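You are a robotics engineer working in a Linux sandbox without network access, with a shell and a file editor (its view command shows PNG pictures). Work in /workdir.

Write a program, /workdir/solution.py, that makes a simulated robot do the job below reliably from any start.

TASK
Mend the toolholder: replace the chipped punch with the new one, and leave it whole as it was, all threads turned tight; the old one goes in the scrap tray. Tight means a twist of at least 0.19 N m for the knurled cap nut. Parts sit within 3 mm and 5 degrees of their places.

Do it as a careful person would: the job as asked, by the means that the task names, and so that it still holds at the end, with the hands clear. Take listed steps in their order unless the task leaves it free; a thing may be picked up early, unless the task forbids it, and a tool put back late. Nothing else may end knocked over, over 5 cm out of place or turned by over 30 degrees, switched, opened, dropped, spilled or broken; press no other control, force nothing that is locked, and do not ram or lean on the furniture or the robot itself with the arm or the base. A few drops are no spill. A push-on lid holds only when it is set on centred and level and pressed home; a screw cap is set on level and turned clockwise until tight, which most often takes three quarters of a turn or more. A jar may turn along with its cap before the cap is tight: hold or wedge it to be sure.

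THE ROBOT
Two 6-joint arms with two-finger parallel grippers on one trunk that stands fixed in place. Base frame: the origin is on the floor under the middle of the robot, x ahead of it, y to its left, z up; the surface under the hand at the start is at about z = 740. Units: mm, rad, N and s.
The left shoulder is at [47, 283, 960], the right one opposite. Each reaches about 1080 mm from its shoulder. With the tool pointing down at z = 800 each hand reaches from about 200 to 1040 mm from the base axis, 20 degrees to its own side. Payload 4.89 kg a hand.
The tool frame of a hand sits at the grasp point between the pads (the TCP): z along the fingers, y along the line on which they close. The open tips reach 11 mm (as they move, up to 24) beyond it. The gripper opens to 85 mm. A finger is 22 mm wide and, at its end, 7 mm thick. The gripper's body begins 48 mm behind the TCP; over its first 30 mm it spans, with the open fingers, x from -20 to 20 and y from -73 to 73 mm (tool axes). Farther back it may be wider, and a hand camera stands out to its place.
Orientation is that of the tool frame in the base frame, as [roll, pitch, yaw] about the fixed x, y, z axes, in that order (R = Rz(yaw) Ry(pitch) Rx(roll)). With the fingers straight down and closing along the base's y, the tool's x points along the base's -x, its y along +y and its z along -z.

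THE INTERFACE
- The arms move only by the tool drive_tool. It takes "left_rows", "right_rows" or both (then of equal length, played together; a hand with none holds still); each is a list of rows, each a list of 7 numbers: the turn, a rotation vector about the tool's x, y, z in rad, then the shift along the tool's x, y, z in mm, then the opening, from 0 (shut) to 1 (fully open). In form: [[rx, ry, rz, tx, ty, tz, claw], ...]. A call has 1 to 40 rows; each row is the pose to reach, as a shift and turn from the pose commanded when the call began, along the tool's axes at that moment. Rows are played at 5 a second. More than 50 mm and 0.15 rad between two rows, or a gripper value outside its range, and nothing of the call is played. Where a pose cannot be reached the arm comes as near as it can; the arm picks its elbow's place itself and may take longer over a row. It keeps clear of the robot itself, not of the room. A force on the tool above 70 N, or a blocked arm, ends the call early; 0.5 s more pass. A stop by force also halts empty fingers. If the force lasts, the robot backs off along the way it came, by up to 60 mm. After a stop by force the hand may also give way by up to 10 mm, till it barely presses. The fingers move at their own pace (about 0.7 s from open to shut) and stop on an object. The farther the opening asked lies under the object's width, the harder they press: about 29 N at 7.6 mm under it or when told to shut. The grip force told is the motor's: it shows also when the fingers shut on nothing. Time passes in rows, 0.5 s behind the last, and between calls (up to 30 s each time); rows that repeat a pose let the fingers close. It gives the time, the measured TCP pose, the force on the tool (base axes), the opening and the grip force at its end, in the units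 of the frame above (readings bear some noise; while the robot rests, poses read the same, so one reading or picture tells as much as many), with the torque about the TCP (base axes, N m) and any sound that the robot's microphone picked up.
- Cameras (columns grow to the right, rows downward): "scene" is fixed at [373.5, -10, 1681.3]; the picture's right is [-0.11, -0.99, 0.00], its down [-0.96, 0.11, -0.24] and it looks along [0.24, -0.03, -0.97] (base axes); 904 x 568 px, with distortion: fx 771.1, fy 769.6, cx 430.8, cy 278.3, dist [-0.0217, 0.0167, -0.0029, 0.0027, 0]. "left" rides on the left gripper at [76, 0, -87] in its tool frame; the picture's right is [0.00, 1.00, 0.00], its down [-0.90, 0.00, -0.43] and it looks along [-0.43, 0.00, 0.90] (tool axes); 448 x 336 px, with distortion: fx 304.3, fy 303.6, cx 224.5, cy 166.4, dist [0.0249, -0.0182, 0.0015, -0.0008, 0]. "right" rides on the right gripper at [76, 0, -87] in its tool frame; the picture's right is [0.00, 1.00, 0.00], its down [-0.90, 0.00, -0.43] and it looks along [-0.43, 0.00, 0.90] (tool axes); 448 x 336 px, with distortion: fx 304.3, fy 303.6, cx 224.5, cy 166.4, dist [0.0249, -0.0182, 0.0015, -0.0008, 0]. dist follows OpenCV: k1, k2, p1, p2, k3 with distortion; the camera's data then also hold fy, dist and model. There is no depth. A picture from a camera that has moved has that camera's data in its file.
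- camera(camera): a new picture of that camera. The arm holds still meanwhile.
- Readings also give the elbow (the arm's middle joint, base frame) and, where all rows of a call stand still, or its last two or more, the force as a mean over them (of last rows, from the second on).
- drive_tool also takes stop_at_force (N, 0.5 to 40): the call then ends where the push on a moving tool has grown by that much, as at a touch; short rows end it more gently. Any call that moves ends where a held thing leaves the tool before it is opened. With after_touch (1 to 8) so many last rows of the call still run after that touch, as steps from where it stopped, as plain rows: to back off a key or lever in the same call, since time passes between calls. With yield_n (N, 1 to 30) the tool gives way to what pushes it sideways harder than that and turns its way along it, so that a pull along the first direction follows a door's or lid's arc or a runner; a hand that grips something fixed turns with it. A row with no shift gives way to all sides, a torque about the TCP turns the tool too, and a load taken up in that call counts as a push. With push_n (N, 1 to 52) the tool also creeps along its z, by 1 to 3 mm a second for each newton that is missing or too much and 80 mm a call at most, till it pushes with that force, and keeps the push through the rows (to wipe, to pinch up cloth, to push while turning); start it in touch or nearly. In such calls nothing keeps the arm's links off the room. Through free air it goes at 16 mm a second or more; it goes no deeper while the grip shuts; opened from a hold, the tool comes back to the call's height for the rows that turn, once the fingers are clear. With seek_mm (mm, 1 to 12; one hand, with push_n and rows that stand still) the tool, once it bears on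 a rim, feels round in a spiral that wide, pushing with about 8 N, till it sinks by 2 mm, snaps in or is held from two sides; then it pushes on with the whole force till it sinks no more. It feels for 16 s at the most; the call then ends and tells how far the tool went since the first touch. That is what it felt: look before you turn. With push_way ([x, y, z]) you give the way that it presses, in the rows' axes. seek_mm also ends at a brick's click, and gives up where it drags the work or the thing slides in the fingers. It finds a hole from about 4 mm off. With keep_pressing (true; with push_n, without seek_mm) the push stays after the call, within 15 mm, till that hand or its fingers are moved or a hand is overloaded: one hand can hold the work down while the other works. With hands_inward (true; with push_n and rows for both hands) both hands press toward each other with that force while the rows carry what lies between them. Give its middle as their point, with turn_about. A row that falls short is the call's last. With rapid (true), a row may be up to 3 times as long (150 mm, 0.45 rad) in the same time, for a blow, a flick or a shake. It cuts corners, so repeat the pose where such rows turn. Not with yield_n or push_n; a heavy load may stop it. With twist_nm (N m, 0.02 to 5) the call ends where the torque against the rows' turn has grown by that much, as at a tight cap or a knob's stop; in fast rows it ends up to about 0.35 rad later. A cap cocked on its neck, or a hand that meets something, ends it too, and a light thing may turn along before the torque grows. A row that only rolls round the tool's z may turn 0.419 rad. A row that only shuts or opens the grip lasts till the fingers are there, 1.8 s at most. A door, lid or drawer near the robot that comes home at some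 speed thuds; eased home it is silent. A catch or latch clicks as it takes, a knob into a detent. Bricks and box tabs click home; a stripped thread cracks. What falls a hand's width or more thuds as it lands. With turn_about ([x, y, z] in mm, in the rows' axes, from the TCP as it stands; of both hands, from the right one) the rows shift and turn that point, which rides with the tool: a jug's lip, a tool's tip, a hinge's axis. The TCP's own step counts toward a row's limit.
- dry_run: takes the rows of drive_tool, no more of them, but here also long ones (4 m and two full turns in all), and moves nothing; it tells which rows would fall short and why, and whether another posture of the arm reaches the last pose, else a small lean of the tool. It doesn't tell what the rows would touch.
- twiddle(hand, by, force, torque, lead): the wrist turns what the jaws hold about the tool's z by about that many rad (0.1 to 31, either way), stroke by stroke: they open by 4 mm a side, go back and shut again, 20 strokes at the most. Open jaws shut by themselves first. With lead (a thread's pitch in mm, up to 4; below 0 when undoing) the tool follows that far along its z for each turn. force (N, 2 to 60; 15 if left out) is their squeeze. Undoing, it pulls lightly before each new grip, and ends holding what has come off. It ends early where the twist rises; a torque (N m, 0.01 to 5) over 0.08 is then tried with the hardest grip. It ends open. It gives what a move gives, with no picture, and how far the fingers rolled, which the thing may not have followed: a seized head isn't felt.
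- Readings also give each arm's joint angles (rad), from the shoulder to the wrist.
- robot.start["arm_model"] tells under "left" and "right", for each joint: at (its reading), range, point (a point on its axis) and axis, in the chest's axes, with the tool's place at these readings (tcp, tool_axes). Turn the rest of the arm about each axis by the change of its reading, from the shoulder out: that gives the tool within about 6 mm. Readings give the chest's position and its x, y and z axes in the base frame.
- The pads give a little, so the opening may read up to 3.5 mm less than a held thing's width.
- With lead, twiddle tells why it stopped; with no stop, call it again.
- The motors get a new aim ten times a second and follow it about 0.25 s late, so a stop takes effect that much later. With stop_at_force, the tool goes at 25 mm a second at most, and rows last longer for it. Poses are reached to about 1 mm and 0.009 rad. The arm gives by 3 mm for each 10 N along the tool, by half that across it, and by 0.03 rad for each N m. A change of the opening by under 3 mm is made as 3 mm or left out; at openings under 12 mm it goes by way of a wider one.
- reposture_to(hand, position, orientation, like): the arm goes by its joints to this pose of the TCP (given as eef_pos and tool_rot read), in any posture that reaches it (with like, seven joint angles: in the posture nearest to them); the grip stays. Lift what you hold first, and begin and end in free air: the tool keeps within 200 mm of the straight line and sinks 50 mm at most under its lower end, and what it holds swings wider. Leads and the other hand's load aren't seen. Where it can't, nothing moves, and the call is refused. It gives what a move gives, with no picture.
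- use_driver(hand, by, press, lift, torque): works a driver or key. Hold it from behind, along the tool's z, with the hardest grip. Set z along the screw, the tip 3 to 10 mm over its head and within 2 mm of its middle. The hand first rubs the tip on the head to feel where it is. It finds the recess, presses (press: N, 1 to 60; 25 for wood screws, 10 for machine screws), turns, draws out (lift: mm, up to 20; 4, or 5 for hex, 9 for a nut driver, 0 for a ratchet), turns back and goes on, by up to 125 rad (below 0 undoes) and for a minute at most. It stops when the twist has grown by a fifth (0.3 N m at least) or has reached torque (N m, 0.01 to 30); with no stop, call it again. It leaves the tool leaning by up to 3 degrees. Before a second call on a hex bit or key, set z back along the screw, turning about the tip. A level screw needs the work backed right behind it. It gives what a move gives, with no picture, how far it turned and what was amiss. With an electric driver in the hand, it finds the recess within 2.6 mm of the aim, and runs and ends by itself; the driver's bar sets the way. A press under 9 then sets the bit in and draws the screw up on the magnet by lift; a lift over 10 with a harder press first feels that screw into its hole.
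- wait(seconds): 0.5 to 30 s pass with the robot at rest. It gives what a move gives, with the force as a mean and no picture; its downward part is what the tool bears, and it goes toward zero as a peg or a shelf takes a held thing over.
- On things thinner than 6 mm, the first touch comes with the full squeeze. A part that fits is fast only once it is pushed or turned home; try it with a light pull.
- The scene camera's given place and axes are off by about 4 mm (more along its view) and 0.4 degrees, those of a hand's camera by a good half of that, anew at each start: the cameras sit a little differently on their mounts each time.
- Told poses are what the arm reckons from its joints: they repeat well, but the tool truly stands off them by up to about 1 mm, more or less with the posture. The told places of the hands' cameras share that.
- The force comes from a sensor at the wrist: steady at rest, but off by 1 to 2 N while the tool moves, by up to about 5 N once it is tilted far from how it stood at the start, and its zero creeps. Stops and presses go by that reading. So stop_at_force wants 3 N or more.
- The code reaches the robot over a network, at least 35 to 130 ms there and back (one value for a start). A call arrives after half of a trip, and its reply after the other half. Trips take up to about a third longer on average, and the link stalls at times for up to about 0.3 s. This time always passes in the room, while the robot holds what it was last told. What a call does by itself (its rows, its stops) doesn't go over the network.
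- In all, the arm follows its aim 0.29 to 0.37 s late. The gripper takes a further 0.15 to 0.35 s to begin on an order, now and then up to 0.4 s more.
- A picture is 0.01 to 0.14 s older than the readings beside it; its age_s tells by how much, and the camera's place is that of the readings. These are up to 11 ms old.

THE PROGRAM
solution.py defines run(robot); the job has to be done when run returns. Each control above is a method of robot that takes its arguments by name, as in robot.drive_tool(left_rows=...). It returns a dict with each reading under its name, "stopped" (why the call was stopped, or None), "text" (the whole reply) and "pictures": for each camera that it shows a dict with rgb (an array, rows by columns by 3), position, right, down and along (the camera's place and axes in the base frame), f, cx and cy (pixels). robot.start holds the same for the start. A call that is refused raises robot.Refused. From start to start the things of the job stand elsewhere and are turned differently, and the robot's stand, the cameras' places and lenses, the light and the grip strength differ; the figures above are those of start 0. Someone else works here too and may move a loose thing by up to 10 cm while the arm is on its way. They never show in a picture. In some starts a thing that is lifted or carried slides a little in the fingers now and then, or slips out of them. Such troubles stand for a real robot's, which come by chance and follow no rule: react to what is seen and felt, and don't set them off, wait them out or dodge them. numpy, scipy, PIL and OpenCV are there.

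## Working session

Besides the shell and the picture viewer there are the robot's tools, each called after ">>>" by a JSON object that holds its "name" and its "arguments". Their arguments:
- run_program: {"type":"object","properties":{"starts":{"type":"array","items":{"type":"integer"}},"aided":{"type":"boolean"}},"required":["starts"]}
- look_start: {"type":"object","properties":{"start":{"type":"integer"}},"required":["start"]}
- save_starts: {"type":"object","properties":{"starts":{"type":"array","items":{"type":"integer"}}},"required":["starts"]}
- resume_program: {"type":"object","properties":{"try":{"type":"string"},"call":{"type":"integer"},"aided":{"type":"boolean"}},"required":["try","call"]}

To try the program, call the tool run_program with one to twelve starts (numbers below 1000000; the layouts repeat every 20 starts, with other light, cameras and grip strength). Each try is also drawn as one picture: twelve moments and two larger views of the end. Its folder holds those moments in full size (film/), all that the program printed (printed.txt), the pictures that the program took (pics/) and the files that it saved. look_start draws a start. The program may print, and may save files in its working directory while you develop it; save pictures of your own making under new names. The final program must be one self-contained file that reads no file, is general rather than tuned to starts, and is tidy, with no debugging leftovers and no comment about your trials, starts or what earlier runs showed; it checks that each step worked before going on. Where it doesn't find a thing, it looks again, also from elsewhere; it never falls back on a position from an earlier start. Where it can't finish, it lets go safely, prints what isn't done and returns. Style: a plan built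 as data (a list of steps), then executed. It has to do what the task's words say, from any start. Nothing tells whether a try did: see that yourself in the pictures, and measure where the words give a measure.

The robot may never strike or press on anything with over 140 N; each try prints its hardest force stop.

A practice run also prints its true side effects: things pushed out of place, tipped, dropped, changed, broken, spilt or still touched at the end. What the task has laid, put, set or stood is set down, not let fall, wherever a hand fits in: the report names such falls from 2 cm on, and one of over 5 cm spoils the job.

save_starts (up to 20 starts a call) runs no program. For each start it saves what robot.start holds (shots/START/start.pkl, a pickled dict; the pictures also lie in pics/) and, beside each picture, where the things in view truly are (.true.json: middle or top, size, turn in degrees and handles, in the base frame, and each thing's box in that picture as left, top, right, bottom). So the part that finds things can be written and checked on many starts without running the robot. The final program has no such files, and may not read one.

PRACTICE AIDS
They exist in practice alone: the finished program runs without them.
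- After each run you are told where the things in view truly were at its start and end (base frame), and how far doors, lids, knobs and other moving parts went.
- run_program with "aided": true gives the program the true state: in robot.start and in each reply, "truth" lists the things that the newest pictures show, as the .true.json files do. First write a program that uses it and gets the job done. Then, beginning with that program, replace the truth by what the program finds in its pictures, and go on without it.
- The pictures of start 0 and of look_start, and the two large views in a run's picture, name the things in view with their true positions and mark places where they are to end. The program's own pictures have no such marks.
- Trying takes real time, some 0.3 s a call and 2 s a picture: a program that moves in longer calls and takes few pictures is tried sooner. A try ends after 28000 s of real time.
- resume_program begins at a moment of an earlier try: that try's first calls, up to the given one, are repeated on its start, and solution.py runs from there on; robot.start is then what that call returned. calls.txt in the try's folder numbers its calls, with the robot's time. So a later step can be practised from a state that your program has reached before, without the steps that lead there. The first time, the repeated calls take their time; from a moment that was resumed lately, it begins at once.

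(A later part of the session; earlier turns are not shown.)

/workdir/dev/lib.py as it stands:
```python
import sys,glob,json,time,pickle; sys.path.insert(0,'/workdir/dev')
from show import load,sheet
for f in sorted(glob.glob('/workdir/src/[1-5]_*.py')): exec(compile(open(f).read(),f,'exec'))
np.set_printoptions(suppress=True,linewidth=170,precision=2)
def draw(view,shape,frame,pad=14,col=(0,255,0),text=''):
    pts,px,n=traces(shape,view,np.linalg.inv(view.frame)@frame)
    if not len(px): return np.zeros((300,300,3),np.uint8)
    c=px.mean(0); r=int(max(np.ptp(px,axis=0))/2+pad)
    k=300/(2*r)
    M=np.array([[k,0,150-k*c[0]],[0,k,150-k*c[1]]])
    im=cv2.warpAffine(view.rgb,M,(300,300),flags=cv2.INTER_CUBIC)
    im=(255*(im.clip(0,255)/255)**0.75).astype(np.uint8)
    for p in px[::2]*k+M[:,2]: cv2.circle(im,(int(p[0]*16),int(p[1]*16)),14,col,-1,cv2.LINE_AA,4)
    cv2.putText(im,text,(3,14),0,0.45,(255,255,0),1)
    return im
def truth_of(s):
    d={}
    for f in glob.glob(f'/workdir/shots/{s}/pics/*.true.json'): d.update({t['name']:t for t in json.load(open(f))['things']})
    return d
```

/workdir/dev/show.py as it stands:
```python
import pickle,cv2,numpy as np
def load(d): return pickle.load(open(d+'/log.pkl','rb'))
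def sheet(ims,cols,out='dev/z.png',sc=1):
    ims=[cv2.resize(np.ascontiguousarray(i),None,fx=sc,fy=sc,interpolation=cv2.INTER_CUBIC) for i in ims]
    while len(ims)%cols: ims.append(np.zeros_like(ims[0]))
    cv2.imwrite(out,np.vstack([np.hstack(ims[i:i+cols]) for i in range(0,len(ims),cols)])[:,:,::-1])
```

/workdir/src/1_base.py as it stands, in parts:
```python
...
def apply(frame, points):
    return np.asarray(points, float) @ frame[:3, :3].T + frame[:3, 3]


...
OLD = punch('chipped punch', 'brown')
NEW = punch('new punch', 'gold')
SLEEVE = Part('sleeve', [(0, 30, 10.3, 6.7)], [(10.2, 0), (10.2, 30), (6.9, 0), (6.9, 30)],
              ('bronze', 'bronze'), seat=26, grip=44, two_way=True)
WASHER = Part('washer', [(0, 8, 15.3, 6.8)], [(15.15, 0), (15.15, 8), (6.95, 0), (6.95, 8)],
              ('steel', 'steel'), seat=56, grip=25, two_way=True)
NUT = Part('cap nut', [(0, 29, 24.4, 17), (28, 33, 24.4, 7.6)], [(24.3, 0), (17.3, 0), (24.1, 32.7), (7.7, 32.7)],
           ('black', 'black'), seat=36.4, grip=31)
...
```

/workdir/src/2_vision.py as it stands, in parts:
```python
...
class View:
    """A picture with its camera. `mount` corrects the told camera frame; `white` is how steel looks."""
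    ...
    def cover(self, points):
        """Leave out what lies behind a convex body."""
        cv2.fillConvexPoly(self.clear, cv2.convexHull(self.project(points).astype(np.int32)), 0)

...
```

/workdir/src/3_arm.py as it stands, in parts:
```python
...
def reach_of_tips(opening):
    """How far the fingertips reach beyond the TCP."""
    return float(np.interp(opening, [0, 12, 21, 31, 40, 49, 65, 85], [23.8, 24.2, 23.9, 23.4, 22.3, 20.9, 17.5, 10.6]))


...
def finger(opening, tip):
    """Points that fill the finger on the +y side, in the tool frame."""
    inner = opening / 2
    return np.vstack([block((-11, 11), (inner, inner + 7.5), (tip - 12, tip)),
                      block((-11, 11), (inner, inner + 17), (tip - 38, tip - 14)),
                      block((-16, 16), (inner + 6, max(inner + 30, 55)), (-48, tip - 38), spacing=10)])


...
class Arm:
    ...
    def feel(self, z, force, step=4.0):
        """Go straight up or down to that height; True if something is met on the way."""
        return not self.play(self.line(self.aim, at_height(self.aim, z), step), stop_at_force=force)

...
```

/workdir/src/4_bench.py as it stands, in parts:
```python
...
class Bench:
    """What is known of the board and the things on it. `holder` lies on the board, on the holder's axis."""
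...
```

```bash
cd /workdir && cut -c1-210 runs/011_start0/out.txt | sed 's/(left hand): the force on the tool changed by as much as.*/touch/; s/stop_at_force/saf/'
```

```text
[0 0] == find the toolholder
[12 25]    drive 17 {'saf': 4} [608.8, 9.5, 845.5] F [-0.6, 0.3, 0.8] tw 0.01 w 15.2 stopped in row 15 touch
[12 25] gauge 15 61.40 -> 68.06  cpu 0.0
[12 25] measure_holder [611.5  10.5 752. ] t0 -> True [609.    9.9 752. ] t0 mount [ 0.7 -2.1  2. ] white [197.8 197.9 198.2] cpu 0.3
[12 25] == find the scrap tray
[16 28] == find the new punch
[18 30] candidates new punch (view) -> ((0.63, [629.4 145.6 751.9] t0), (0.33, [624.3 140.3 766.3] t99))  cpu 0.2
[22 35] candidates new punch (view, view) -> ((0.62, [628.5 144.7 752.4] t0), (0.17, [655.4 193.2 763. ] t56))  cpu 0.5
[22 35] inspect new punch [629.4 145.6 751.9] t0 -> [628.2 144.8 752. ] t0 TRUE [629.0, 145.0, 789.0] t0 err [-0.8 -0.2  0. ] cpu 0.6
[22 35] hunt new punch [609.    9.9 752. ] -> [628.2 144.8 752. ] t0  cpu 0.9
[22 35] == unscrew the cap nut and put it aside
[24 40]    drive 14 {'saf': 4} [609.1, 9.8, 845.5] F [-1.3, 0.4, 0.8] tw 0.0 w 14.7 stopped in row 14 touch
[24 40] gauge 15 69.40 -> 69.40  cpu 0.0
[29 52]    drive 11 {'saf': 6} [609.2, 9.6, 819.1] F [-0.6, 0.7, -0.2] tw 0.0 w 62.7  
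[30 54]    drive 1 {} [609.3, 9.9, 819.3] F [0.2, 1.2, -0.2] tw 0.0 w 48.8  
[30 54] close_on cap nut [609.1   9.7 788.4] t0 -> None  cpu 0.0
[32 59]    drive 1 {} [609.4, 9.7, 820.9] F [-1.6, 0.6, -0.9] tw 0.01 w 63.2  
[35 66]    drive 1 {} [609.3, 9.5, 820.9] F [-0.6, 0.2, -0.3] tw -0.02 w 48.8  
[35 66] close_on cap nut [609.1   9.7 789.8] t0 -> None  cpu 0.0
[37 71]    drive 1 {} [609.2, 9.9, 822.2] F [-0.1, 0.4, 0.1] tw -0.01 w 63.2  
[40 78]    drive 1 {} [609.1, 9.6, 822.1] F [-0.4, 1.4, -0.5] tw 0.0 w 48.8  
[40 78] close_on cap nut [609.1   9.7 791.1] t0 -> None  cpu 0.0
[42 83]    drive 1 {} [609.3, 10.0, 823.3] F [-0.6, 0.6, -0.5] tw 0.0 w 63.7  
[45 90]    drive 1 {} [609.1, 9.8, 823.5] F [0.1, 0.4, -0.3] tw 0.01 w 48.8  
[45 90] close_on cap nut [609.1   9.7 792.5] t0 -> None  cpu 0.0
[47 95]    drive 1 {} [609.3, 9.9, 825.1] F [-0.8, 0.8, -0.3] tw -0.01 w 62.4  
[50 101]    drive 1 {} [609.2, 9.7, 825.2] F [-0.8, 0.1, 0.1] tw 0.01 w 48.8  
[50 101] close_on cap nut [609.1   9.7 793.8] t0 -> None  cpu 0.0
[52 108]    drive 12 {'saf': 9} [609.3, 9.9, 883.5] F [-1.1, -0.4, -2.5] tw -0.02 w 48.8  
[54 117]    drive 18 {'saf': 5} [525.1, 9.6, 793.6] F [-0.2, 0.8, -1.6] tw 0.01 w 48.8  
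[55 119]    drive 13 {'saf': 4} [525.2, 9.4, 783.2] F [-0.5, 0.4, -1.4] tw 0.0 w 48.8 stopped in row 8 touch
[56 120]    drive 1 {} [525.2, 9.4, 783.3] F [-0.5, 0.5, 0.6] tw 0.01 w 63.7  
[56 120] put [525.1   9.7 752. ] t0 -> True  cpu 0.0
[56 120] == take off the washer
[59 128]    drive 16 {'saf': 4} [609.4, 9.3, 840.1] F [-1.1, 0.1, 1.4] tw 0.0 w 14.7 stopped in row 16 touch
[59 128] gauge 15 64 -> 64.00  cpu 0.0
[64 135]    drive 9 {'saf': 6} [609.6, 9.9, 832.6] F [-0.6, -0.4, 0.0] tw 0.02 w 45.1  
[65 136]    drive 1 {} [609.6, 9.9, 832.7] F [-0.8, -0.4, 0.0] tw 0.01 w 30.7  
[65 136] close_on washer [609.1   9.9 808. ] t0 -> None  cpu 0.0
[66 139]    drive 9 {'saf': 9} [609.1, 9.9, 876.6] F [-0.9, 1.0, -1.1] tw -0.01 w 30.7  
[68 145]    drive 18 {'saf': 5} [526.7, -62.6, 786.5] F [-1.1, 0.5, 0.0] tw 0.0 w 30.7  
[69 147]    drive 13 {'saf': 4} [526.4, -62.5, 776.6] F [-1.5, 1.3, 1.4] tw 0.02 w 30.7 stopped in row 7 touch
[70 148]    drive 1 {} [526.4, -62.5, 776.6] F [-1.5, 0.9, 1.1] tw 0.01 w 44.8  
[70 148] put [526.  -63.2 752. ] t0 -> True  cpu 0.0
[70 148] == take off the sleeve
[73 157]    drive 19 {'saf': 4} [609.7, 9.9, 832.1] F [-1.3, 1.3, 1.0] tw 0.0 w 14.7 stopped in row 19 touch
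[73 157] gauge 15 56 -> 56.00  cpu 0.0
[78 165]    drive 11 {'saf': 6} [610.0, 9.6, 821.6] F [-1.0, 0.4, 0.5] tw 0.02 w 34.7  
[79 167]    drive 1 {} [610.1, 9.6, 821.7] F [-1.1, 0.5, 0.4] tw 0.02 w 21.1  
[79 167] close_on sleeve [609.5   9.9 778. ] t0 -> None  cpu 0.0
[80 168]    drive 15 {'saf': 9} [610.0, 9.3, 849.2] F [-1.3, 0.4, -0.3] tw -0.01 w 12.8 stopped in row 6 (left hand): the held thing left the tool; the commanded pose is now the measured one 
[80 168] PRINT take off the sleeve: the sleeve slipped out; trying again
[81 169]    drive 1 {} [610.0, 9.4, 849.3] F [-1.4, 0.4, -0.8] tw -0.01 w 34.7  
[84 177]    drive 19 {'saf': 4} [609.9, 9.8, 832.1] F [-0.5, 0.2, 0.8] tw 0.02 w 14.7 stopped in row 19 touch
[84 177] gauge 15 56 -> 56.00  cpu 0.0
[89 185]    drive 11 {'saf': 6} [609.5, 9.8, 822.0] F [-0.4, -0.4, 0.1] tw 0.02 w 35.2  
[90 187]    drive 1 {} [609.5, 9.8, 822.1] F [-0.4, -0.6, 0.3] tw 0.02 w 21.1  
[90 187] close_on sleeve [609.5  10.  778. ] t0 -> None  cpu 0.0
[91 190]    drive 15 {'saf': 9} [609.1, 9.4, 896.2] F [-1.5, 0.4, -1.1] tw -0.01 w 21.1  
[92 192]    drive 5 {} [524.8, 81.4, 896.4] F [-0.1, -0.1, 0.4] tw 0.0 w 10.4 stopped in row 5 (left hand): the held thing left the tool; the commanded pose is now the measured one 
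[92 192] PRINT take off the sleeve: the sleeve slipped out; trying again
[93 193]    drive 1 {} [524.9, 81.4, 896.4] F [0.3, 0.0, 0.2] tw -0.01 w 34.7  
[98 200] candidates sleeve (view, view) -> ((0.70681787, [521.2  87.5 752.3] t2))  cpu 0.5
[98 200] inspect sleeve [524.7  81.2 752. ] t0 -> [521.9  88.  752. ] t0 TRUE [523.0, 88.0, 767.0] t0 err [-1.1 -0.   0. ] cpu 0.7
[98 200] == lay the chipped punch in the scrap tray
[100 204]    drive 7 {'saf': 4} [609.5, 9.4, 867.6] F [-1.2, 0.2, 1.7] tw 0.0 w 0.0 stopped in row 7 touch
[100 204] gauge 0 92 -> 91.80  cpu 0.0
[106 216]    drive 11 {'saf': 6} [591.3, 14.3, 828.2] F [-1.7, -0.8, -1.2] tw 0.1 w 26.4  
[107 218]    drive 1 {} [591.3, 14.3, 828.3] F [-1.8, -0.3, -1.0] tw 0.06 w 12.0  
[107 218] close_on chipped punch [609.5  10.  769.8] t0 -> None  cpu 0.0
[108 220]    drive 7 {'saf': 9} [591.7, 14.2, 863.0] F [-2.4, -1.0, -3.2] tw 0.11 w 12.0  
[110 230]    drive 15 {'saf': 5} [596.0, -185.1, 791.8] F [-1.3, 0.0, -1.5] tw 0.0 w 12.0  
[111 232]    drive 13 {'saf': 4} [596.1, -185.1, 781.7] F [-1.8, -0.4, 0.0] tw 0.0 w 12.0 stopped in row 8 touch
[112 234]    drive 1 {} [596.0, -185.1, 781.7] F [-1.4, -0.3, -0.4] tw 0.03 w 25.9  
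[112 234] put [ 655.8 -185.1  767. ] t94 -> True  cpu 0.1
[117 244] candidates chipped punch (view, view) -> ((0.28, [ 671.4 -173.   772.4] t103), (0.28, [ 761.3 -102.4  760.8] t99), (0.26, [ 747.5 -183.5  766. ] t47))  cpu 0.6
[117 244] inspect chipped punch [ 655.8 -185.1  767. ] t94 -> [ 670.5 -175.9  776.9] t107 TRUE [619.0, -181.0, 765.0] t94 err [16.5  0.8  0.9] cpu 0.7
[120 247] == put in the new punch
[124 252] candidates new punch (view, view) -> ((0.61, [628.6 144.8 751.6] t0), (0.18, [671.3 182.1 756.2] t50))  cpu 0.5
[124 252] inspect new punch [628.2 144.8 752. ] t0 -> [628.1 144.8 752. ] t0 TRUE [629.0, 145.0, 789.0] t0 err [-0.9 -0.2  0. ] cpu 0.6
[126 258]    drive 12 {'saf': 6} [628.4, 144.6, 818.0] F [-0.3, 0.8, 0.2] tw 0.01 w 25.9  
[127 259]    drive 1 {} [628.5, 144.6, 818.0] F [-0.8, 1.1, 0.4] tw 0.01 w 12.0  
[127 259] close_on new punch [628.1 144.8 752. ] t0 -> None  cpu 0.0
[130 266]    drive 14 {'saf': 6} [610.0, 9.7, 836.0] F [-1.5, 0.6, 1.5] tw 0.01 w 12.0 stopped in row 14 touch
[131 267]    drive 1 {} [610.0, 9.7, 835.9] F [-1.3, 0.0, 0.3] tw 0.01 w 25.9  
[131 267] insert new punch [628.1 144.8 752. ] t0 [ 0.  0. 66.] t180 [609.5  10.  770. ] t0 -> None  cpu 0.1
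[134 272]    drive 7 {'saf': 4} [609.7, 10.3, 867.5] F [-1.2, 0.0, 1.4] tw -0.02 w 0.0 stopped in row 7 touch
[134 272] gauge 0 92 -> 91.70  cpu 0.0
[134 272] == put the sleeve back
[139 278] candidates sleeve (view, view) -> ((0.70701325, [522.3  87.8 751.9] t0))  cpu 0.5
[139 278] inspect sleeve [521.9  88.  752. ] t0 -> [522.   87.8 752. ] t0 TRUE [523.0, 88.0, 767.0] t0 err [-1.  -0.2  0. ] cpu 0.6
[141 284]    drive 16 {'saf': 6} [522.0, 87.4, 795.6] F [-0.6, -0.1, 0.3] tw -0.02 w 34.7  
[142 286]    drive 1 {} [522.0, 87.5, 795.7] F [-0.8, 0.5, 0.0] tw -0.02 w 21.1  
[142 286] close_on sleeve [522.   87.8 752. ] t0 -> None  cpu 0.0
[143 287]    drive 5 {} [521.4, 87.8, 890.0] F [-0.9, 0.8, -0.2] tw -0.01 w 10.4 stopped in row 4 (left hand): the held thing left the tool; the commanded pose is now the measured one 
[143 287] PRINT put the sleeve back: the sleeve slipped out; trying again
[144 288]    drive 1 {} [521.5, 87.8, 889.7] F [-0.4, 0.3, -0.3] tw 0.0 w 34.4  
[149 294] candidates sleeve (view, view) -> ((0.70085496, [521.1  82.2 752. ] t1))  cpu 0.5
[149 294] inspect sleeve [521.5  87.9 752. ] t0 -> [521.4  81.7 752. ] t0 TRUE [522.0, 82.0, 767.0] t0 err [-0.6 -0.3  0. ] cpu 0.6
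[151 300]    drive 16 {'saf': 6} [521.7, 81.9, 796.1] F [-0.5, 0.4, 0.0] tw 0.01 w 34.7  
[152 302]    drive 1 {} [521.7, 81.9, 796.1] F [-0.5, 0.5, -0.1] tw 0.02 w 20.8  
[152 302] close_on sleeve [521.4  81.7 752. ] t0 -> None  cpu 0.0
[155 312]    drive 27 {'saf': 6} [609.9, 9.4, 822.3] F [-1.0, 0.3, 0.7] tw 0.0 w 20.8 stopped in row 27 touch
[156 313]    drive 1 {} [609.9, 9.4, 822.3] F [-1.0, 0.5, -0.2] tw 0.0 w 34.4  
[156 313] insert sleeve [521.4  81.7 752. ] t0 [ 0.  0. 44.] t180 [609.5  10.  778. ] t0 -> None  cpu 0.1
[159 320]    drive 19 {'saf': 4} [610.1, 9.3, 832.0] F [-1.0, 0.4, 0.3] tw -0.01 w 15.2 stopped in row 19 touch
[159 320] gauge 15 56 -> 55.90  cpu 0.0
[159 320] == put the washer back
[164 326] candidates washer (view, view) -> ((0.75754297, [527.4 -63.  754.3] t15), (0.5590148, [562.4  -4.4 762. ] t68), (0.5257695, [560.8  23.5 766.4] t69))  cpu 0.5
[164 326] inspect washer [526.  -63.2 751.9] t0 -> [527.7 -62.7 751.8] t10 TRUE [527.0, -62.0, 756.0] t0 err [ 0.  -0.6 -0.2] cpu 0.7
[168 335]    drive 20 {'saf': 6} [523.5, -61.6, 777.4] F [-0.7, 0.2, 0.2] tw 0.01 w 44.8  
[169 337]    drive 1 {} [523.4, -61.6, 777.4] F [-0.6, 0.2, 0.2] tw 0.0 w 30.7  
[169 337] close_on washer [527.7 -62.7 751.8] t10 -> None  cpu 0.0
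[172 342]    drive 7 {'saf': 5} [524.0, 81.1, 788.1] F [-1.0, -0.3, 0.3] tw 0.01 w 30.7  
[173 344]    drive 13 {'saf': 4} [524.6, 80.9, 777.8] F [0.1, 0.5, 1.1] tw 0.01 w 30.7 stopped in row 8 touch
[174 346]    drive 1 {} [524.6, 80.9, 777.7] F [0.5, 0.8, 0.4] tw 0.01 w 44.8  
[174 346] put [524.1  80.7 752. ] t0 -> True  cpu 0.0
[179 351] candidates washer (view, view) -> ((0.73446625, [524.6  81.6 752.4] t5), (0.6228578, [559.   21.3 768.3] t66), (0.5321046, [559.8  -6.6 767.2] t67))  cpu 0.4
[179 351] inspect washer [524.1  80.7 751.9] t0 -> [523.9  81.2 752. ] t0 TRUE [525.0, 81.0, 756.0] t0 err [-1.1  0.2  0. ] cpu 0.6
[181 359]    drive 20 {'saf': 6} [524.3, 80.7, 777.0] F [-0.4, 0.3, 0.2] tw 0.0 w 44.8  
[182 361]    drive 1 {} [524.3, 80.7, 777.2] F [-0.8, 0.6, 0.1] tw 0.0 w 30.7  
[182 361] close_on washer [523.9  81.2 752. ] t0 -> None  cpu 0.0
[185 369]    drive 17 {'saf': 6} [609.9, 9.4, 833.3] F [-0.3, 0.2, 0.4] tw 0.02 w 30.7 stopped in row 17 touch
[186 370]    drive 1 {} [609.9, 9.4, 833.4] F [-0.1, 0.6, -0.3] tw 0.02 w 44.8  
[186 370] insert washer [523.9  81.2 752. ] t0 [ 0.  0. 25.] t180 [609.    9.7 808. ] t0 -> None  cpu 0.1
[189 376]    drive 16 {'saf': 4} [609.1, 9.8, 840.0] F [-0.9, 0.4, 0.2] tw 0.01 w 14.7 stopped in row 16 touch
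[189 376] gauge 15 64 -> 63.90  cpu 0.0
[189 376] == set the cap nut on
[194 382] candidates cap nut (view, view) -> ((0.61859083, [524.5   9.2 751.7] t0))  cpu 0.5
[194 382] inspect cap nut [525.1   9.7 751.8] t0 -> [523.9   9.4 752. ] t0 TRUE [525.0, 10.0, 768.0] t0 err [-1.1 -0.6  0.5] cpu 0.7
[196 389]    drive 18 {'saf': 6} [523.7, 9.0, 783.2] F [-1.1, 0.1, 0.2] tw 0.01 w 63.2  
[197 391]    drive 1 {} [523.7, 9.0, 783.0] F [-0.4, 0.4, 0.4] tw 0.01 w 48.8  
[197 391] close_on cap nut [523.9   9.4 752. ] t0 -> None  cpu 0.0
[200 399]    drive 21 {'saf': 6} [608.7, 9.8, 825.5] F [0.0, -0.7, -3.1] tw 0.0 w 48.8 stopped in row 21 touch
[201 401]    drive 1 {} [608.7, 9.8, 825.6] F [-0.5, 0.1, -0.6] tw 0.01 w 63.7  
[201 401] insert cap nut [523.9   9.4 752. ] t0 [ 0.  0. 31.] t180 [609.    9.7 788.4] t0 -> None  cpu 0.1
[204 406]    drive 14 {'saf': 4} [609.1, 9.5, 851.6] F [-1.0, 0.8, 0.7] tw -0.01 w 14.7 stopped in row 12 touch
[204 406] gauge 15 69.40 -> 75.50  cpu 0.0
[204 406] == turn the cap nut tight
[207 414]    drive 11 {'saf': 6} [608.8, 9.8, 825.4] F [-1.2, 0.3, 0.6] tw 0.0 w 63.2  
[208 416]    drive 1 {} [609.0, 10.0, 825.6] F [-0.9, 0.5, 0.0] tw 0.01 w 48.8  
[208 416] close_on cap nut [609.    9.7 794.5] t0 -> None  cpu 0.0
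[209 421]    drive 19 {'push_n': 4, 'twist_nm': 0.15} [609.0, 9.8, 824.3] F [-0.3, 1.1, 2.2] tw 0.05 w 48.8  
[210 422]    drive 1 {} [608.9, 9.9, 823.1] F [-0.1, 0.4, 0.2] tw 0.01 w 63.2  
[213 429]    drive 1 {} [609.1, 9.7, 822.6] F [-0.4, 0.1, -0.6] tw -0.02 w 48.8  
[213 429] close_on cap nut [609.    9.7 793.1] t0 -> None  cpu 0.0
[214 433]    drive 19 {'push_n': 4, 'twist_nm': 0.15} [609.1, 9.6, 821.3] F [-1.8, 0.7, 3.9] tw 0.03 w 48.8  
[215 435]    drive 1 {} [609.1, 9.6, 821.3] F [-1.0, -0.1, -0.6] tw -0.01 w 63.2  
[218 442]    drive 1 {} [609.1, 9.7, 820.6] F [-1.8, 0.5, 0.2] tw 0.01 w 48.8  
[218 442] close_on cap nut [609.    9.7 791.8] t0 -> None  cpu 0.0
[219 446]    drive 19 {'push_n': 4, 'twist_nm': 0.15} [609.0, 9.7, 819.1] F [-0.6, 0.8, 3.0] tw 0.03 w 48.8  
[220 447]    drive 1 {} [609.0, 9.6, 817.8] F [-0.2, 0.8, 0.3] tw 0.0 w 63.2  
[223 454]    drive 1 {} [609.2, 9.9, 819.7] F [-0.8, 0.6, -0.6] tw -0.01 w 48.8  
[223 454] close_on cap nut [609.    9.7 790.4] t0 -> None  cpu 0.0
[224 459]    drive 18 {'push_n': 4, 'twist_nm': 0.15} [609.1, 9.4, 818.5] F [-1.6, 1.2, 6.1] tw 0.04 w 48.8  
[225 461]    drive 8 {'push_n': 4, 'twist_nm': 0.15} [609.1, 9.5, 818.2] F [-0.8, 1.4, 2.8] tw 0.03 w 48.8  
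[226 462]    drive 1 {} [608.7, 9.6, 817.0] F [-0.9, 0.7, 0.0] tw -0.02 w 63.7  
[229 469]    drive 1 {} [609.1, 9.9, 818.6] F [0.0, 0.7, -0.6] tw 0.02 w 48.8  
[229 469] close_on cap nut [609.    9.7 789.1] t0 -> None  cpu 0.0
[230 477]    drive 36 {'push_n': 4, 'twist_nm': 0.15} [609.7, 9.2, 817.5] F [0.4, 0.4, 4.1] tw 0.04 w 48.8  
[231 482]    drive 36 {'push_n': 4, 'twist_nm': 0.15} [609.0, 9.4, 816.9] F [1.0, 0.4, -0.3] tw -0.18 w 48.8 stopped in row 22 (left hand): the torque grew by the amount asked; the commanded pose is now the mea
[232 483]    drive 1 {} [609.0, 9.5, 816.9] F [-1.4, 1.5, 0.7] tw 0.15 w 48.8  
[233 484]    drive 1 {} [608.9, 9.5, 816.9] F [0.1, 0.5, -0.2] tw 0.2 w 48.8  
[234 485]    drive 1 {} [609.1, 9.5, 816.9] F [-1.4, -0.1, -0.2] tw 0.13 w 48.8  
[235 486]    drive 1 {} [609.2, 9.5, 816.9] F [-0.3, 0.5, 0.0] tw 0.17 w 48.8  
[236 487]    drive 1 {} [609.3, 9.5, 816.8] F [-0.2, 0.7, 0.0] tw 0.29 w 48.8  
[237 487]    drive 1 {} [609.3, 9.5, 816.8] F [-1.2, 1.0, 1.7] tw 0.31 w 48.8  
[238 488]    drive 1 {} [609.3, 9.5, 816.8] F [0.5, 0.9, -0.7] tw 0.28 w 48.8  
[239 489]    drive 1 {} [609.3, 9.6, 816.8] F [-0.6, 0.5, 0.3] tw 0.4 w 48.8  
[239 489] twist_home -0.03 -> True  cpu 0.0
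[240 490]    drive 1 {} [609.3, 9.5, 816.7] F [-0.1, 0.4, -0.1] tw 0.0 w 62.4  
[243 500]    drive 14 {'saf': 4} [609.2, 9.5, 844.8] F [-0.7, -0.4, 1.0] tw 0.0 w 14.7 stopped in row 14 touch
[243 500] gauge 15 69.40 -> 68.70  cpu 0.0
[243 500] == take the hand away
[244 501]    drive 1 {} [609.2, 9.5, 844.8] F [-0.6, -0.1, 0.5] tw 0.0 w 36.8  
[246 506] PRINT The toolholder is mended.
```

View /workdir/runs/011_start18/film.png

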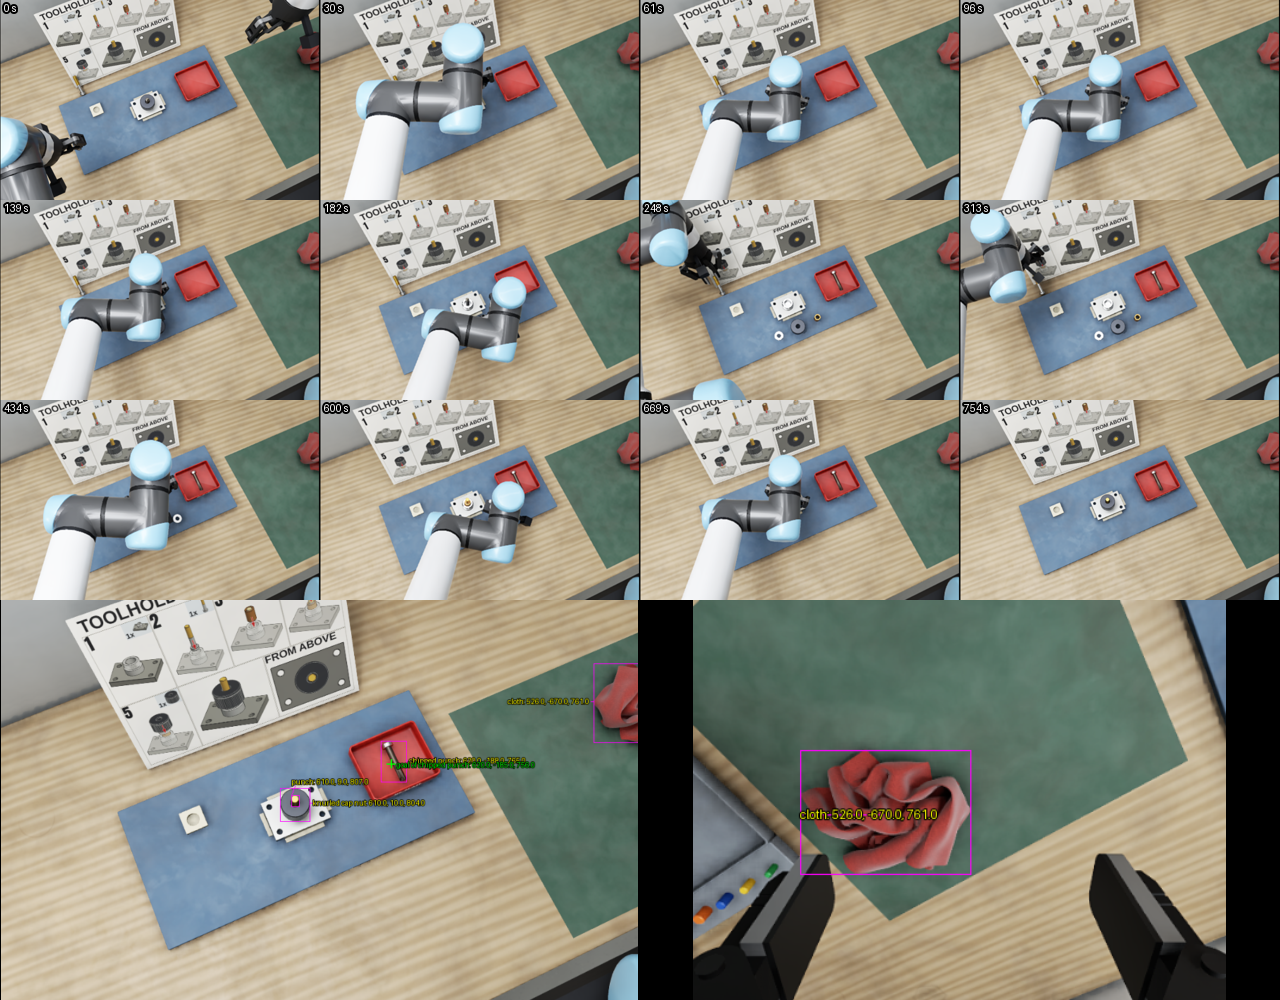

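```bash
cd /workdir && cat > dev/o.sh <<'E'
#!/bin/bash
# o.sh run from to
sed 's/(left hand): the force on the tool changed by as much as.*/touch/; s/stop_at_force/saf/; s/cpu [0-9.]*$//; s/; the commanded pose is now.*//' /workdir/runs/$1/out.txt | awk -v a=${2:-0} -v b=${3:-99999} '{c=substr($1,2)+0; if(c>=a&&c<=b) print}' | cut -c1-200
E
chmod +x dev/o.sh; dev/o.sh 011_start18 0 330 | grep -E "==|inspect|PRINT|candid|SHORT" ; dev/o.sh 011_start18 105 175 | grep -v -E "inspect|candid"; dev/o.sh 011_start3 | grep -E "inspect|SHORT|twist|gauge"
```

```text
[0 0] == find the toolholder
[12 24] == find the scrap tray
[16 28] == find the new punch
[18 30] candidates new punch (view) -> ((0.05, [ 757.4 -119.8  754.7] t27), (0.04, [778.2 -52.5 756.2] t40), (0.04, [595.9 -45.5 776.6] t94))  
[20 32] candidates new punch (view) -> ((0.41, [735.  202.5 762.2] t74), (0.19, [771.2 139.5 762.9] t60))  
[24 38] candidates new punch (view, view) -> ((0.37, [736.8 202.9 770.8] t87), (0.21, [770.4 136.8 779.1] t94), (0.17, [839.3 208.9 796.7] t95))  
[24 38] inspect new punch [735.  202.5 762.2] t74 -> [737.1 201.5 767.1] t81 TRUE [775.0, 205.0, 771.0] t49 err [-1.4 -0.9  1.6] 
[24 38] == unscrew the cap nut and put it aside
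[58 124] == take off the washer
[72 154] == take off the sleeve
[86 185] == lay the chipped punch in the scrap tray
[106 232] candidates chipped punch (view, view) -> ((0.33, [ 790.3 -208.6  759.7] t96), (0.32, [ 656.7 -189.3  762.8] t85), (0.29, [ 777.4 -105.7  750.2] t92))  
[106 232] inspect chipped punch [ 656.3 -185.3  765.9] t94 -> [ 656.5 -188.6  766.2] t93 TRUE [620.0, -188.0, 765.0] t94 err [-0.4 -0.  -0.6] 
[109 235] == put in the new punch
[113 241] candidates new punch (view, view) -> ((0.35, [736.1 201.9 774.5] t88), (0.23, [769.5 136.3 780.5] t93))  
[113 241] inspect new punch [737.1 201.5 767.1] t81 -> [736.9 201.  768.6] t83 TRUE [775.0, 205.0, 771.0] t49 err [-1.5 -1.   2.4] 
[117 252] PRINT put in the new punch: something is in the way of the new punch; trying again
[123 260] candidates new punch (view, view) -> ((0.37, [736.2 203.1 773.2] t87), (0.20, [775.8 135.7 784.7] t95), (0.13, [839.2 197.9 798.5] t93))  
[123 260] inspect new punch [736.9 201.  768.6] t83 -> [737.1 201.4 770.1] t84 TRUE [777.0, 205.0, 770.0] t52 err [-3.2 -0.9  3.9] 
[127 271] PRINT put in the new punch: something is in the way of the new punch; trying again
[133 280] candidates new punch (view, view) -> ((0.35, [736.8 202.7 775. ] t90), (0.17, [779.7 136.7 785.9] t90))  
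[133 280] inspect new punch [737.1 201.4 770.1] t84 -> [736.9 201.9 771.3] t86 TRUE [779.0, 205.0, 769.0] t56 err [-5.2 -1.1  5.1] 
[137 290] PRINT put in the new punch: something is in the way of the new punch; trying again
[143 299] candidates new punch (view, view) -> ((0.33, [737.7 202.9 777.6] t94), (0.19, [786.4 136.9 791. ] t98))  
[143 299] inspect new punch [736.9 201.9 771.3] t86 -> None  
[148 307] candidates new punch (view) -> ((0.45, [744.6 202.5 748.2] t82), (0.19, [777.9 154.2 780.2] t112))  
[152 312] candidates new punch (view, view) -> ((0.33, [749.4 201.4 745.5] t54), (0.19, [799.  138.1 765.5] t86), (0.18, [851.6 214.  785.2] t96))  
[152 312] inspect new punch [744.6 202.5 748.2] t82 -> [749.5 203.1 748.1] t56 TRUE [780.0, 205.0, 767.0] t59 err [ 0.1 -0.9  1.8] 
[167 342] candidates new punch (view, view) -> ((0.62, [572.8 112.8 751.4] t1), (0.13, [627.8  67.4 757.5] t53), (0.11, [584.   43.6 758.3] t54))  
[167 342] inspect new punch [572.3 113.1 751.4] t0 -> [572.8 113.1 751.4] t0 TRUE [573.0, 113.0, 789.0] t0 err [-0.2  0.1 -0.6] 
[177 362] == put the sleeve back
[182 368] candidates sleeve (view, view) -> ((0.6849751, [527.3 -64.  751.7] t0))  
[182 368] inspect sleeve [526.5 -63.4 751.2] t0 -> [527.2 -64.3 751.4] t0 TRUE [527.0, -64.0, 767.0] t0 err [ 0.2 -0.3 -0.6] 
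[192 394] == put the washer back
[197 401] candidates washer (view, view) -> ((0.74984956, [527.5  79.9 751.4] t18), (0.6166607, [561.3  28.9 763.6] t67), (0.5543042, [561.1  -6.1 764.7] t68))  
[197 401] inspect washer [524.4  80.6 751.1] t0 -> [527.5  80.2 752.5] t19 TRUE [526.0, 80.0, 756.0] t0 err [0.2 0.2 0.3] 
[212 432] candidates washer (view, view) -> ((0.7698911, [526.9 -66.5 752.4] t10), (0.56300175, [562.1  23.3 763.8] t70), (0.5558989, [562.7  -1.8 763.6] t69))  
[212 432] inspect washer [526.4 -63.4 751.4] t0 -> [526.9 -66.8 750.9] t11 TRUE [526.0, -65.0, 756.0] t0 err [ 0.5 -1.2 -1.2] 
[214 434] PRINT put the washer back: the hand cannot get at the washer; trying again
[220 444] candidates washer (view, view) -> ((0.7762143, [526.3 -65.8 754.2] t8), (0.55873215, [561.4  -9.4 765.7] t69), (0.54405326, [560.7  23.7 767.5] t71))  
[220 444] inspect washer [526.9 -66.8 750.9] t11 -> [526.6 -66.5 751.7] t12 TRUE [526.0, -65.0, 756.0] t0 err [ 0.2 -0.8 -0.4] 
[235 471] candidates washer (view, view) -> ((0.7713866, [526.1  81.1 750.6] t6), (0.6182597, [561.9  20.5 762.6] t67), (0.5800753, [562.   -8.4 762.4] t66))  
[235 471] inspect washer [524.5  80.6 751.3] t0 -> [525.8  80.4 750.5] t9 TRUE [525.0, 81.0, 756.0] t0 err [ 0.3 -0.2 -1.5] 
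[237 474] PRINT put the washer back: the hand cannot get at the washer; trying again
[243 482] candidates washer (view, view) -> ((0.7463273, [525.3  80.8 751.7] t3), (0.6346866, [561.9   5.  762.9] t67), (0.6336994, [562.4  30.5 762.1] t67))  
[243 482] inspect washer [525.8  80.4 750.5] t9 -> [526.2  80.4 751. ] t12 TRUE [525.0, 81.0, 756.0] t0 err [ 0.5 -0.2 -1.1] 
[245 485] PRINT put the washer back: the hand cannot get at the washer; trying again
[251 494] candidates washer (view, view) -> ((0.75663364, [526.3  81.1 750.2] t8), (0.6180378, [562.7  31.1 761.8] t68), (0.61628324, [561.8   2.3 764. ] t68))  
[251 494] inspect washer [526.2  80.4 751. ] t12 -> [526.   80.  751.4] t13 TRUE [525.0, 81.0, 756.0] t0 err [ 0.3 -0.4 -0.7] 
[266 525] candidates washer (view, view) -> ((0.7776512, [526.8 -66.7 752.6] t16), (0.5743277, [563.5  16.6 760.7] t67), (0.5102559, [561.4 -12.2 762.1] t64))  
[266 525] inspect washer [526.5 -63.4 750.7] t0 -> [527.2 -66.1 751.4] t11 TRUE [526.0, -65.0, 756.0] t0 err [ 0.6 -0.6 -0.7] 
[281 551] candidates washer (view, view) -> ((0.7804025, [525.3  79.5 751.9] t22), (0.6318332, [560.6  24.5 766.3] t67), (0.5488489, [561.5  -1.9 764.7] t70))  
[281 551] inspect washer [524.4  80.6 751.4] t0 -> [525.1  79.6 751.7] t16 TRUE [524.0, 81.0, 756.0] t0 err [ 0.1 -0.8 -0.4] 
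[283 553] PRINT put the washer back: the hand cannot get at the washer; trying again
[289 563] candidates washer (view, view) -> ((0.7892201, [524.1  79.9 752.8] t7), (0.6168941, [562.6  -0.8 762. ] t69), (0.6153352, [561.3  29.3 764.2] t67))  
[289 563] inspect washer [525.1  79.6 751.7] t16 -> [525.   80.4 752.1] t13 TRUE [524.0, 81.0, 756.0] t0 err [ 0.1 -0.5 -0. ] 
[304 593] candidates washer (view, view) -> ((0.8015064, [525.9 -64.6 752.4] t2), (0.5671512, [561.9  26.9 763.6] t68), (0.55018294, [561.3  -2.9 765.9] t67))  
[304 593] inspect washer [526.4 -63.4 751.3] t0 -> [525.8 -64.5 751.4] t0 TRUE [526.0, -64.0, 756.0] t0 err [-0.2 -0.5 -0.6] 
[314 618] == set the cap nut on
[319 625] candidates cap nut (view, view) -> ((0.5940802, [525.    9.2 752.3] t0))  
[319 625] inspect cap nut [525.3   9.7 751.3] t0 -> [525.2   9.6 751.4] t0 TRUE [526.0, 10.0, 768.0] t0 err [-0.8 -0.4 -0.1] 
[329 649] == turn the cap nut tight
[109 235] == put in the new punch
[117 252]    drive 18 {'saf': 6} [770.8, 203.3, 810.1] F [0.3, -0.2, -0.2] tw -0.01 w 25.9 stopped in row 17 touch
[117 252] PRINT put in the new punch: something is in the way of the new punch; trying again
[118 253]    drive 1 {} [770.9, 203.2, 810.7] F [0.5, -1.1, 0.4] tw -0.05 w 47.2  
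[127 271]    drive 18 {'saf': 6} [771.5, 203.6, 809.2] F [0.5, -1.4, 0.7] tw -0.07 w 25.6 stopped in row 17 touch
[127 271] PRINT put in the new punch: something is in the way of the new punch; trying again
[128 272]    drive 1 {} [771.3, 203.7, 809.3] F [0.4, -1.1, 0.8] tw -0.06 w 47.7  
[137 290]    drive 18 {'saf': 6} [771.8, 203.5, 806.8] F [0.3, -0.4, 0.3] tw -0.03 w 25.6 stopped in row 17 touch
[137 290] PRINT put in the new punch: something is in the way of the new punch; trying again
[138 292]    drive 1 {} [771.7, 203.4, 807.2] F [0.4, -1.4, 0.5] tw -0.08 w 47.7  
[145 304]    drive 7 {'saf': 4} [609.2, 9.6, 860.9] F [0.1, -0.2, 1.1] tw 0.01 w 0.0  
[145 304] gauge 0 92 -> 0.00  
[152 312] hunt new punch [773.8 203.9 774.1] -> [749.5 203.1 748.1] t56  
[156 323]    drive 20 {'saf': 6} [774.5, 204.2, 781.7] F [0.3, -0.6, 0.6] tw 0.0 w 25.9  
[157 325]    drive 1 {} [774.4, 204.3, 781.7] F [0.5, -0.5, 0.7] tw 0.0 w 11.5  
[157 325] close_on new punch [749.5 203.1 748.1] t56 -> None  
[160 331]    drive 2 {'saf': 5} [559.2, 116.6, 800.5] F [-1.4, 1.6, -1.6] tw -0.12 w 11.5  
[161 333]    drive 13 {'saf': 4} [559.5, 117.0, 793.4] F [-1.6, 0.9, -0.3] tw -0.07 w 11.5 stopped in row 7 touch
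[162 334]    drive 1 {} [559.5, 117.0, 793.4] F [-2.0, 0.9, -0.6] tw -0.06 w 26.4  
[162 334] put [572.3 113.1 751.4] t0 -> True  
[169 347]    drive 12 {'saf': 6} [573.3, 112.7, 817.2] F [-0.4, 0.1, 0.5] tw 0.01 w 26.4  
[170 349]    drive 1 {} [573.2, 112.8, 817.3] F [-0.6, 0.0, 0.5] tw 0.01 w 12.0  
[170 349] close_on new punch [572.8 113.1 751.4] t0 -> None  
[173 355]    drive 14 {'saf': 6} [610.4, 9.7, 835.2] F [-0.4, 0.1, 1.4] tw 0.02 w 12.0 stopped in row 14 touch
[174 357]    drive 1 {} [610.4, 9.7, 835.2] F [-0.3, -0.7, 0.6] tw 0.02 w 25.9  
[174 357] insert new punch [572.8 113.1 751.4] t0 [ 0.  0. 66.] t180 [609.8   9.6 769.4] t0 -> None  
[12 25] gauge 15 61.40 -> 70.79  
[22 36] inspect new punch [937.6 125.3 752.2] t0 -> [937.4 125.2 752.5] t0 TRUE [937.0, 125.0, 789.0] t0 err [0.4 0.2 0.5] 
[24 41] gauge 15 69.40 -> 69.10  
[59 130] gauge 15 64 -> 63.60  
[73 161] gauge 15 56 -> 55.70  
[87 190] gauge 0 92 -> 91.40  
[104 229] inspect chipped punch [ 903.2 -134.4  766.9] t94 -> [ 903.2 -136.4  767.4] t93 TRUE [866.0, -136.0, 765.0] t94 err [0.2 0.1 0.3] 
[111 237] inspect new punch [937.4 125.2 752.5] t0 -> [937.2 125.4 752.5] t0 TRUE [937.0, 125.0, 789.0] t0 err [0.2 0.4 0.5] 
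[126 264] inspect new punch [785.2 -28.7 752.5] t0 -> [785.7 -28.4 752.5] t0 TRUE [785.0, -29.0, 789.0] t0 err [0.7 0.6 0.5] 
[136 284] gauge 0 92 -> 91.60  
[141 290] inspect sleeve [831.1 163.8 752. ] t0 -> [831.1 164.  752.5] t0 TRUE [831.0, 164.0, 767.0] t0 err [ 0.1 -0.   0.5] 
[151 317] gauge 15 56 -> 55.80  
[156 323] inspect washer [775.7 131.6 751.9] t0 -> [777.8 132.8 752.8] t18 TRUE [775.0, 132.0, 756.0] t0 err [1.6 0.5 0.6] 
[172 373] inspect washer [812.3 166.4 767.8] t90 -> [825.3 154.5 752.5] t0 TRUE [825.0, 154.0, 756.0] t0 err [0.3 0.5 0.5] 
[182 399] gauge 15 64 -> 63.70  
[187 406] inspect cap nut [776.3  60.4 752.5] t0 -> [777.4  60.6 752.5] t0 TRUE [777.0, 60.0, 768.0] t0 err [0.4 0.6 1. ] 
[197 430] gauge 15 69.40 -> 75.40  
[202 446]    drive 19 {'push_n': 4, 'twist_nm': 0.15} [860.4, 60.0, 824.4] F [-0.5, -0.1, 3.3] tw 0.04 w 48.2  
[207 459]    drive 19 {'push_n': 4, 'twist_nm': 0.15} [860.1, 59.9, 820.7] F [-0.9, 0.4, 4.9] tw 0.04 w 49.0  
[212 472]    drive 19 {'push_n': 4, 'twist_nm': 0.15} [859.6, 59.8, 819.5] F [-0.5, 0.9, 4.8] tw 0.03 w 49.0  
[217 484]    drive 16 {'push_n': 4, 'twist_nm': 0.15} [860.7, 60.4, 818.5] F [-3.1, 0.7, 3.0] tw 0.02 w 49.0  
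[218 488]    drive 13 {'push_n': 4, 'twist_nm': 0.15} [860.7, 60.1, 818.0] F [-0.9, 0.2, 5.9] tw 0.03 w 49.0  
[223 505]    drive 36 {'push_n': 4, 'twist_nm': 0.15} [859.6, 60.6, 818.2] F [0.6, 0.6, 3.5] tw 0.05 w 48.2  
[224 510]    drive 36 {'push_n': 4, 'twist_nm': 0.15} [859.8, 60.7, 817.5] F [-1.1, 0.5, 1.9] tw -0.16 w 48.2 stopped in row 22 (left hand): the torque grew by the amount asked
[233 518] twist_home -0.01 -> True  
[237 529] gauge 15 69.40 -> 68.60  
```

```bash
cd /workdir && cat >> dev/lib.py <<'E'
PARTS={p.name:p for p in (OLD,NEW,SLEEVE,WASHER,NUT)}
def view_of(e):
    v=View(e['pic'],e['mount'],e['white'])
    for side in (-1, 1): v.cover(apply(e['pose'], (finger(e['width'] - 4, reach_of_tips(e['width']) + 2) * [1.1, side, 1])))
    return v
def bench_of(e):
    b=Bench(e['holder']); b.tray=e['tray']; b.places={PARTS[n]:f for n,f in e['places'].items()}; return b
E
cat > dev/t3.py <<'E'
from lib import *
ims=[]
for d,calls in (('011_start0',(115,117,120)),('011_start3',None),('011_start18',None)):
    L=load('runs/'+d)
    S=[e for e in L if 'scrap tray' in e['step'] and 'lay' in e['step']][-3:-1]
    if d.endswith('18'): S+=[e for e in L if 'new punch' in e['step']][-8:-6]
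    if d.endswith('t0'): S+=[e for e in L if 'find the new' in e['step']][:1]
    for e in S:
        v=view_of(e); im=e['pic']['rgb'].copy(); im[v.clear==0]=im[v.clear==0]//2+[0,60,0]; ims.append(im)
sheet(ims,3,sc=1.15)
E
python3 dev/t3.py
```

```text
(no output)
```

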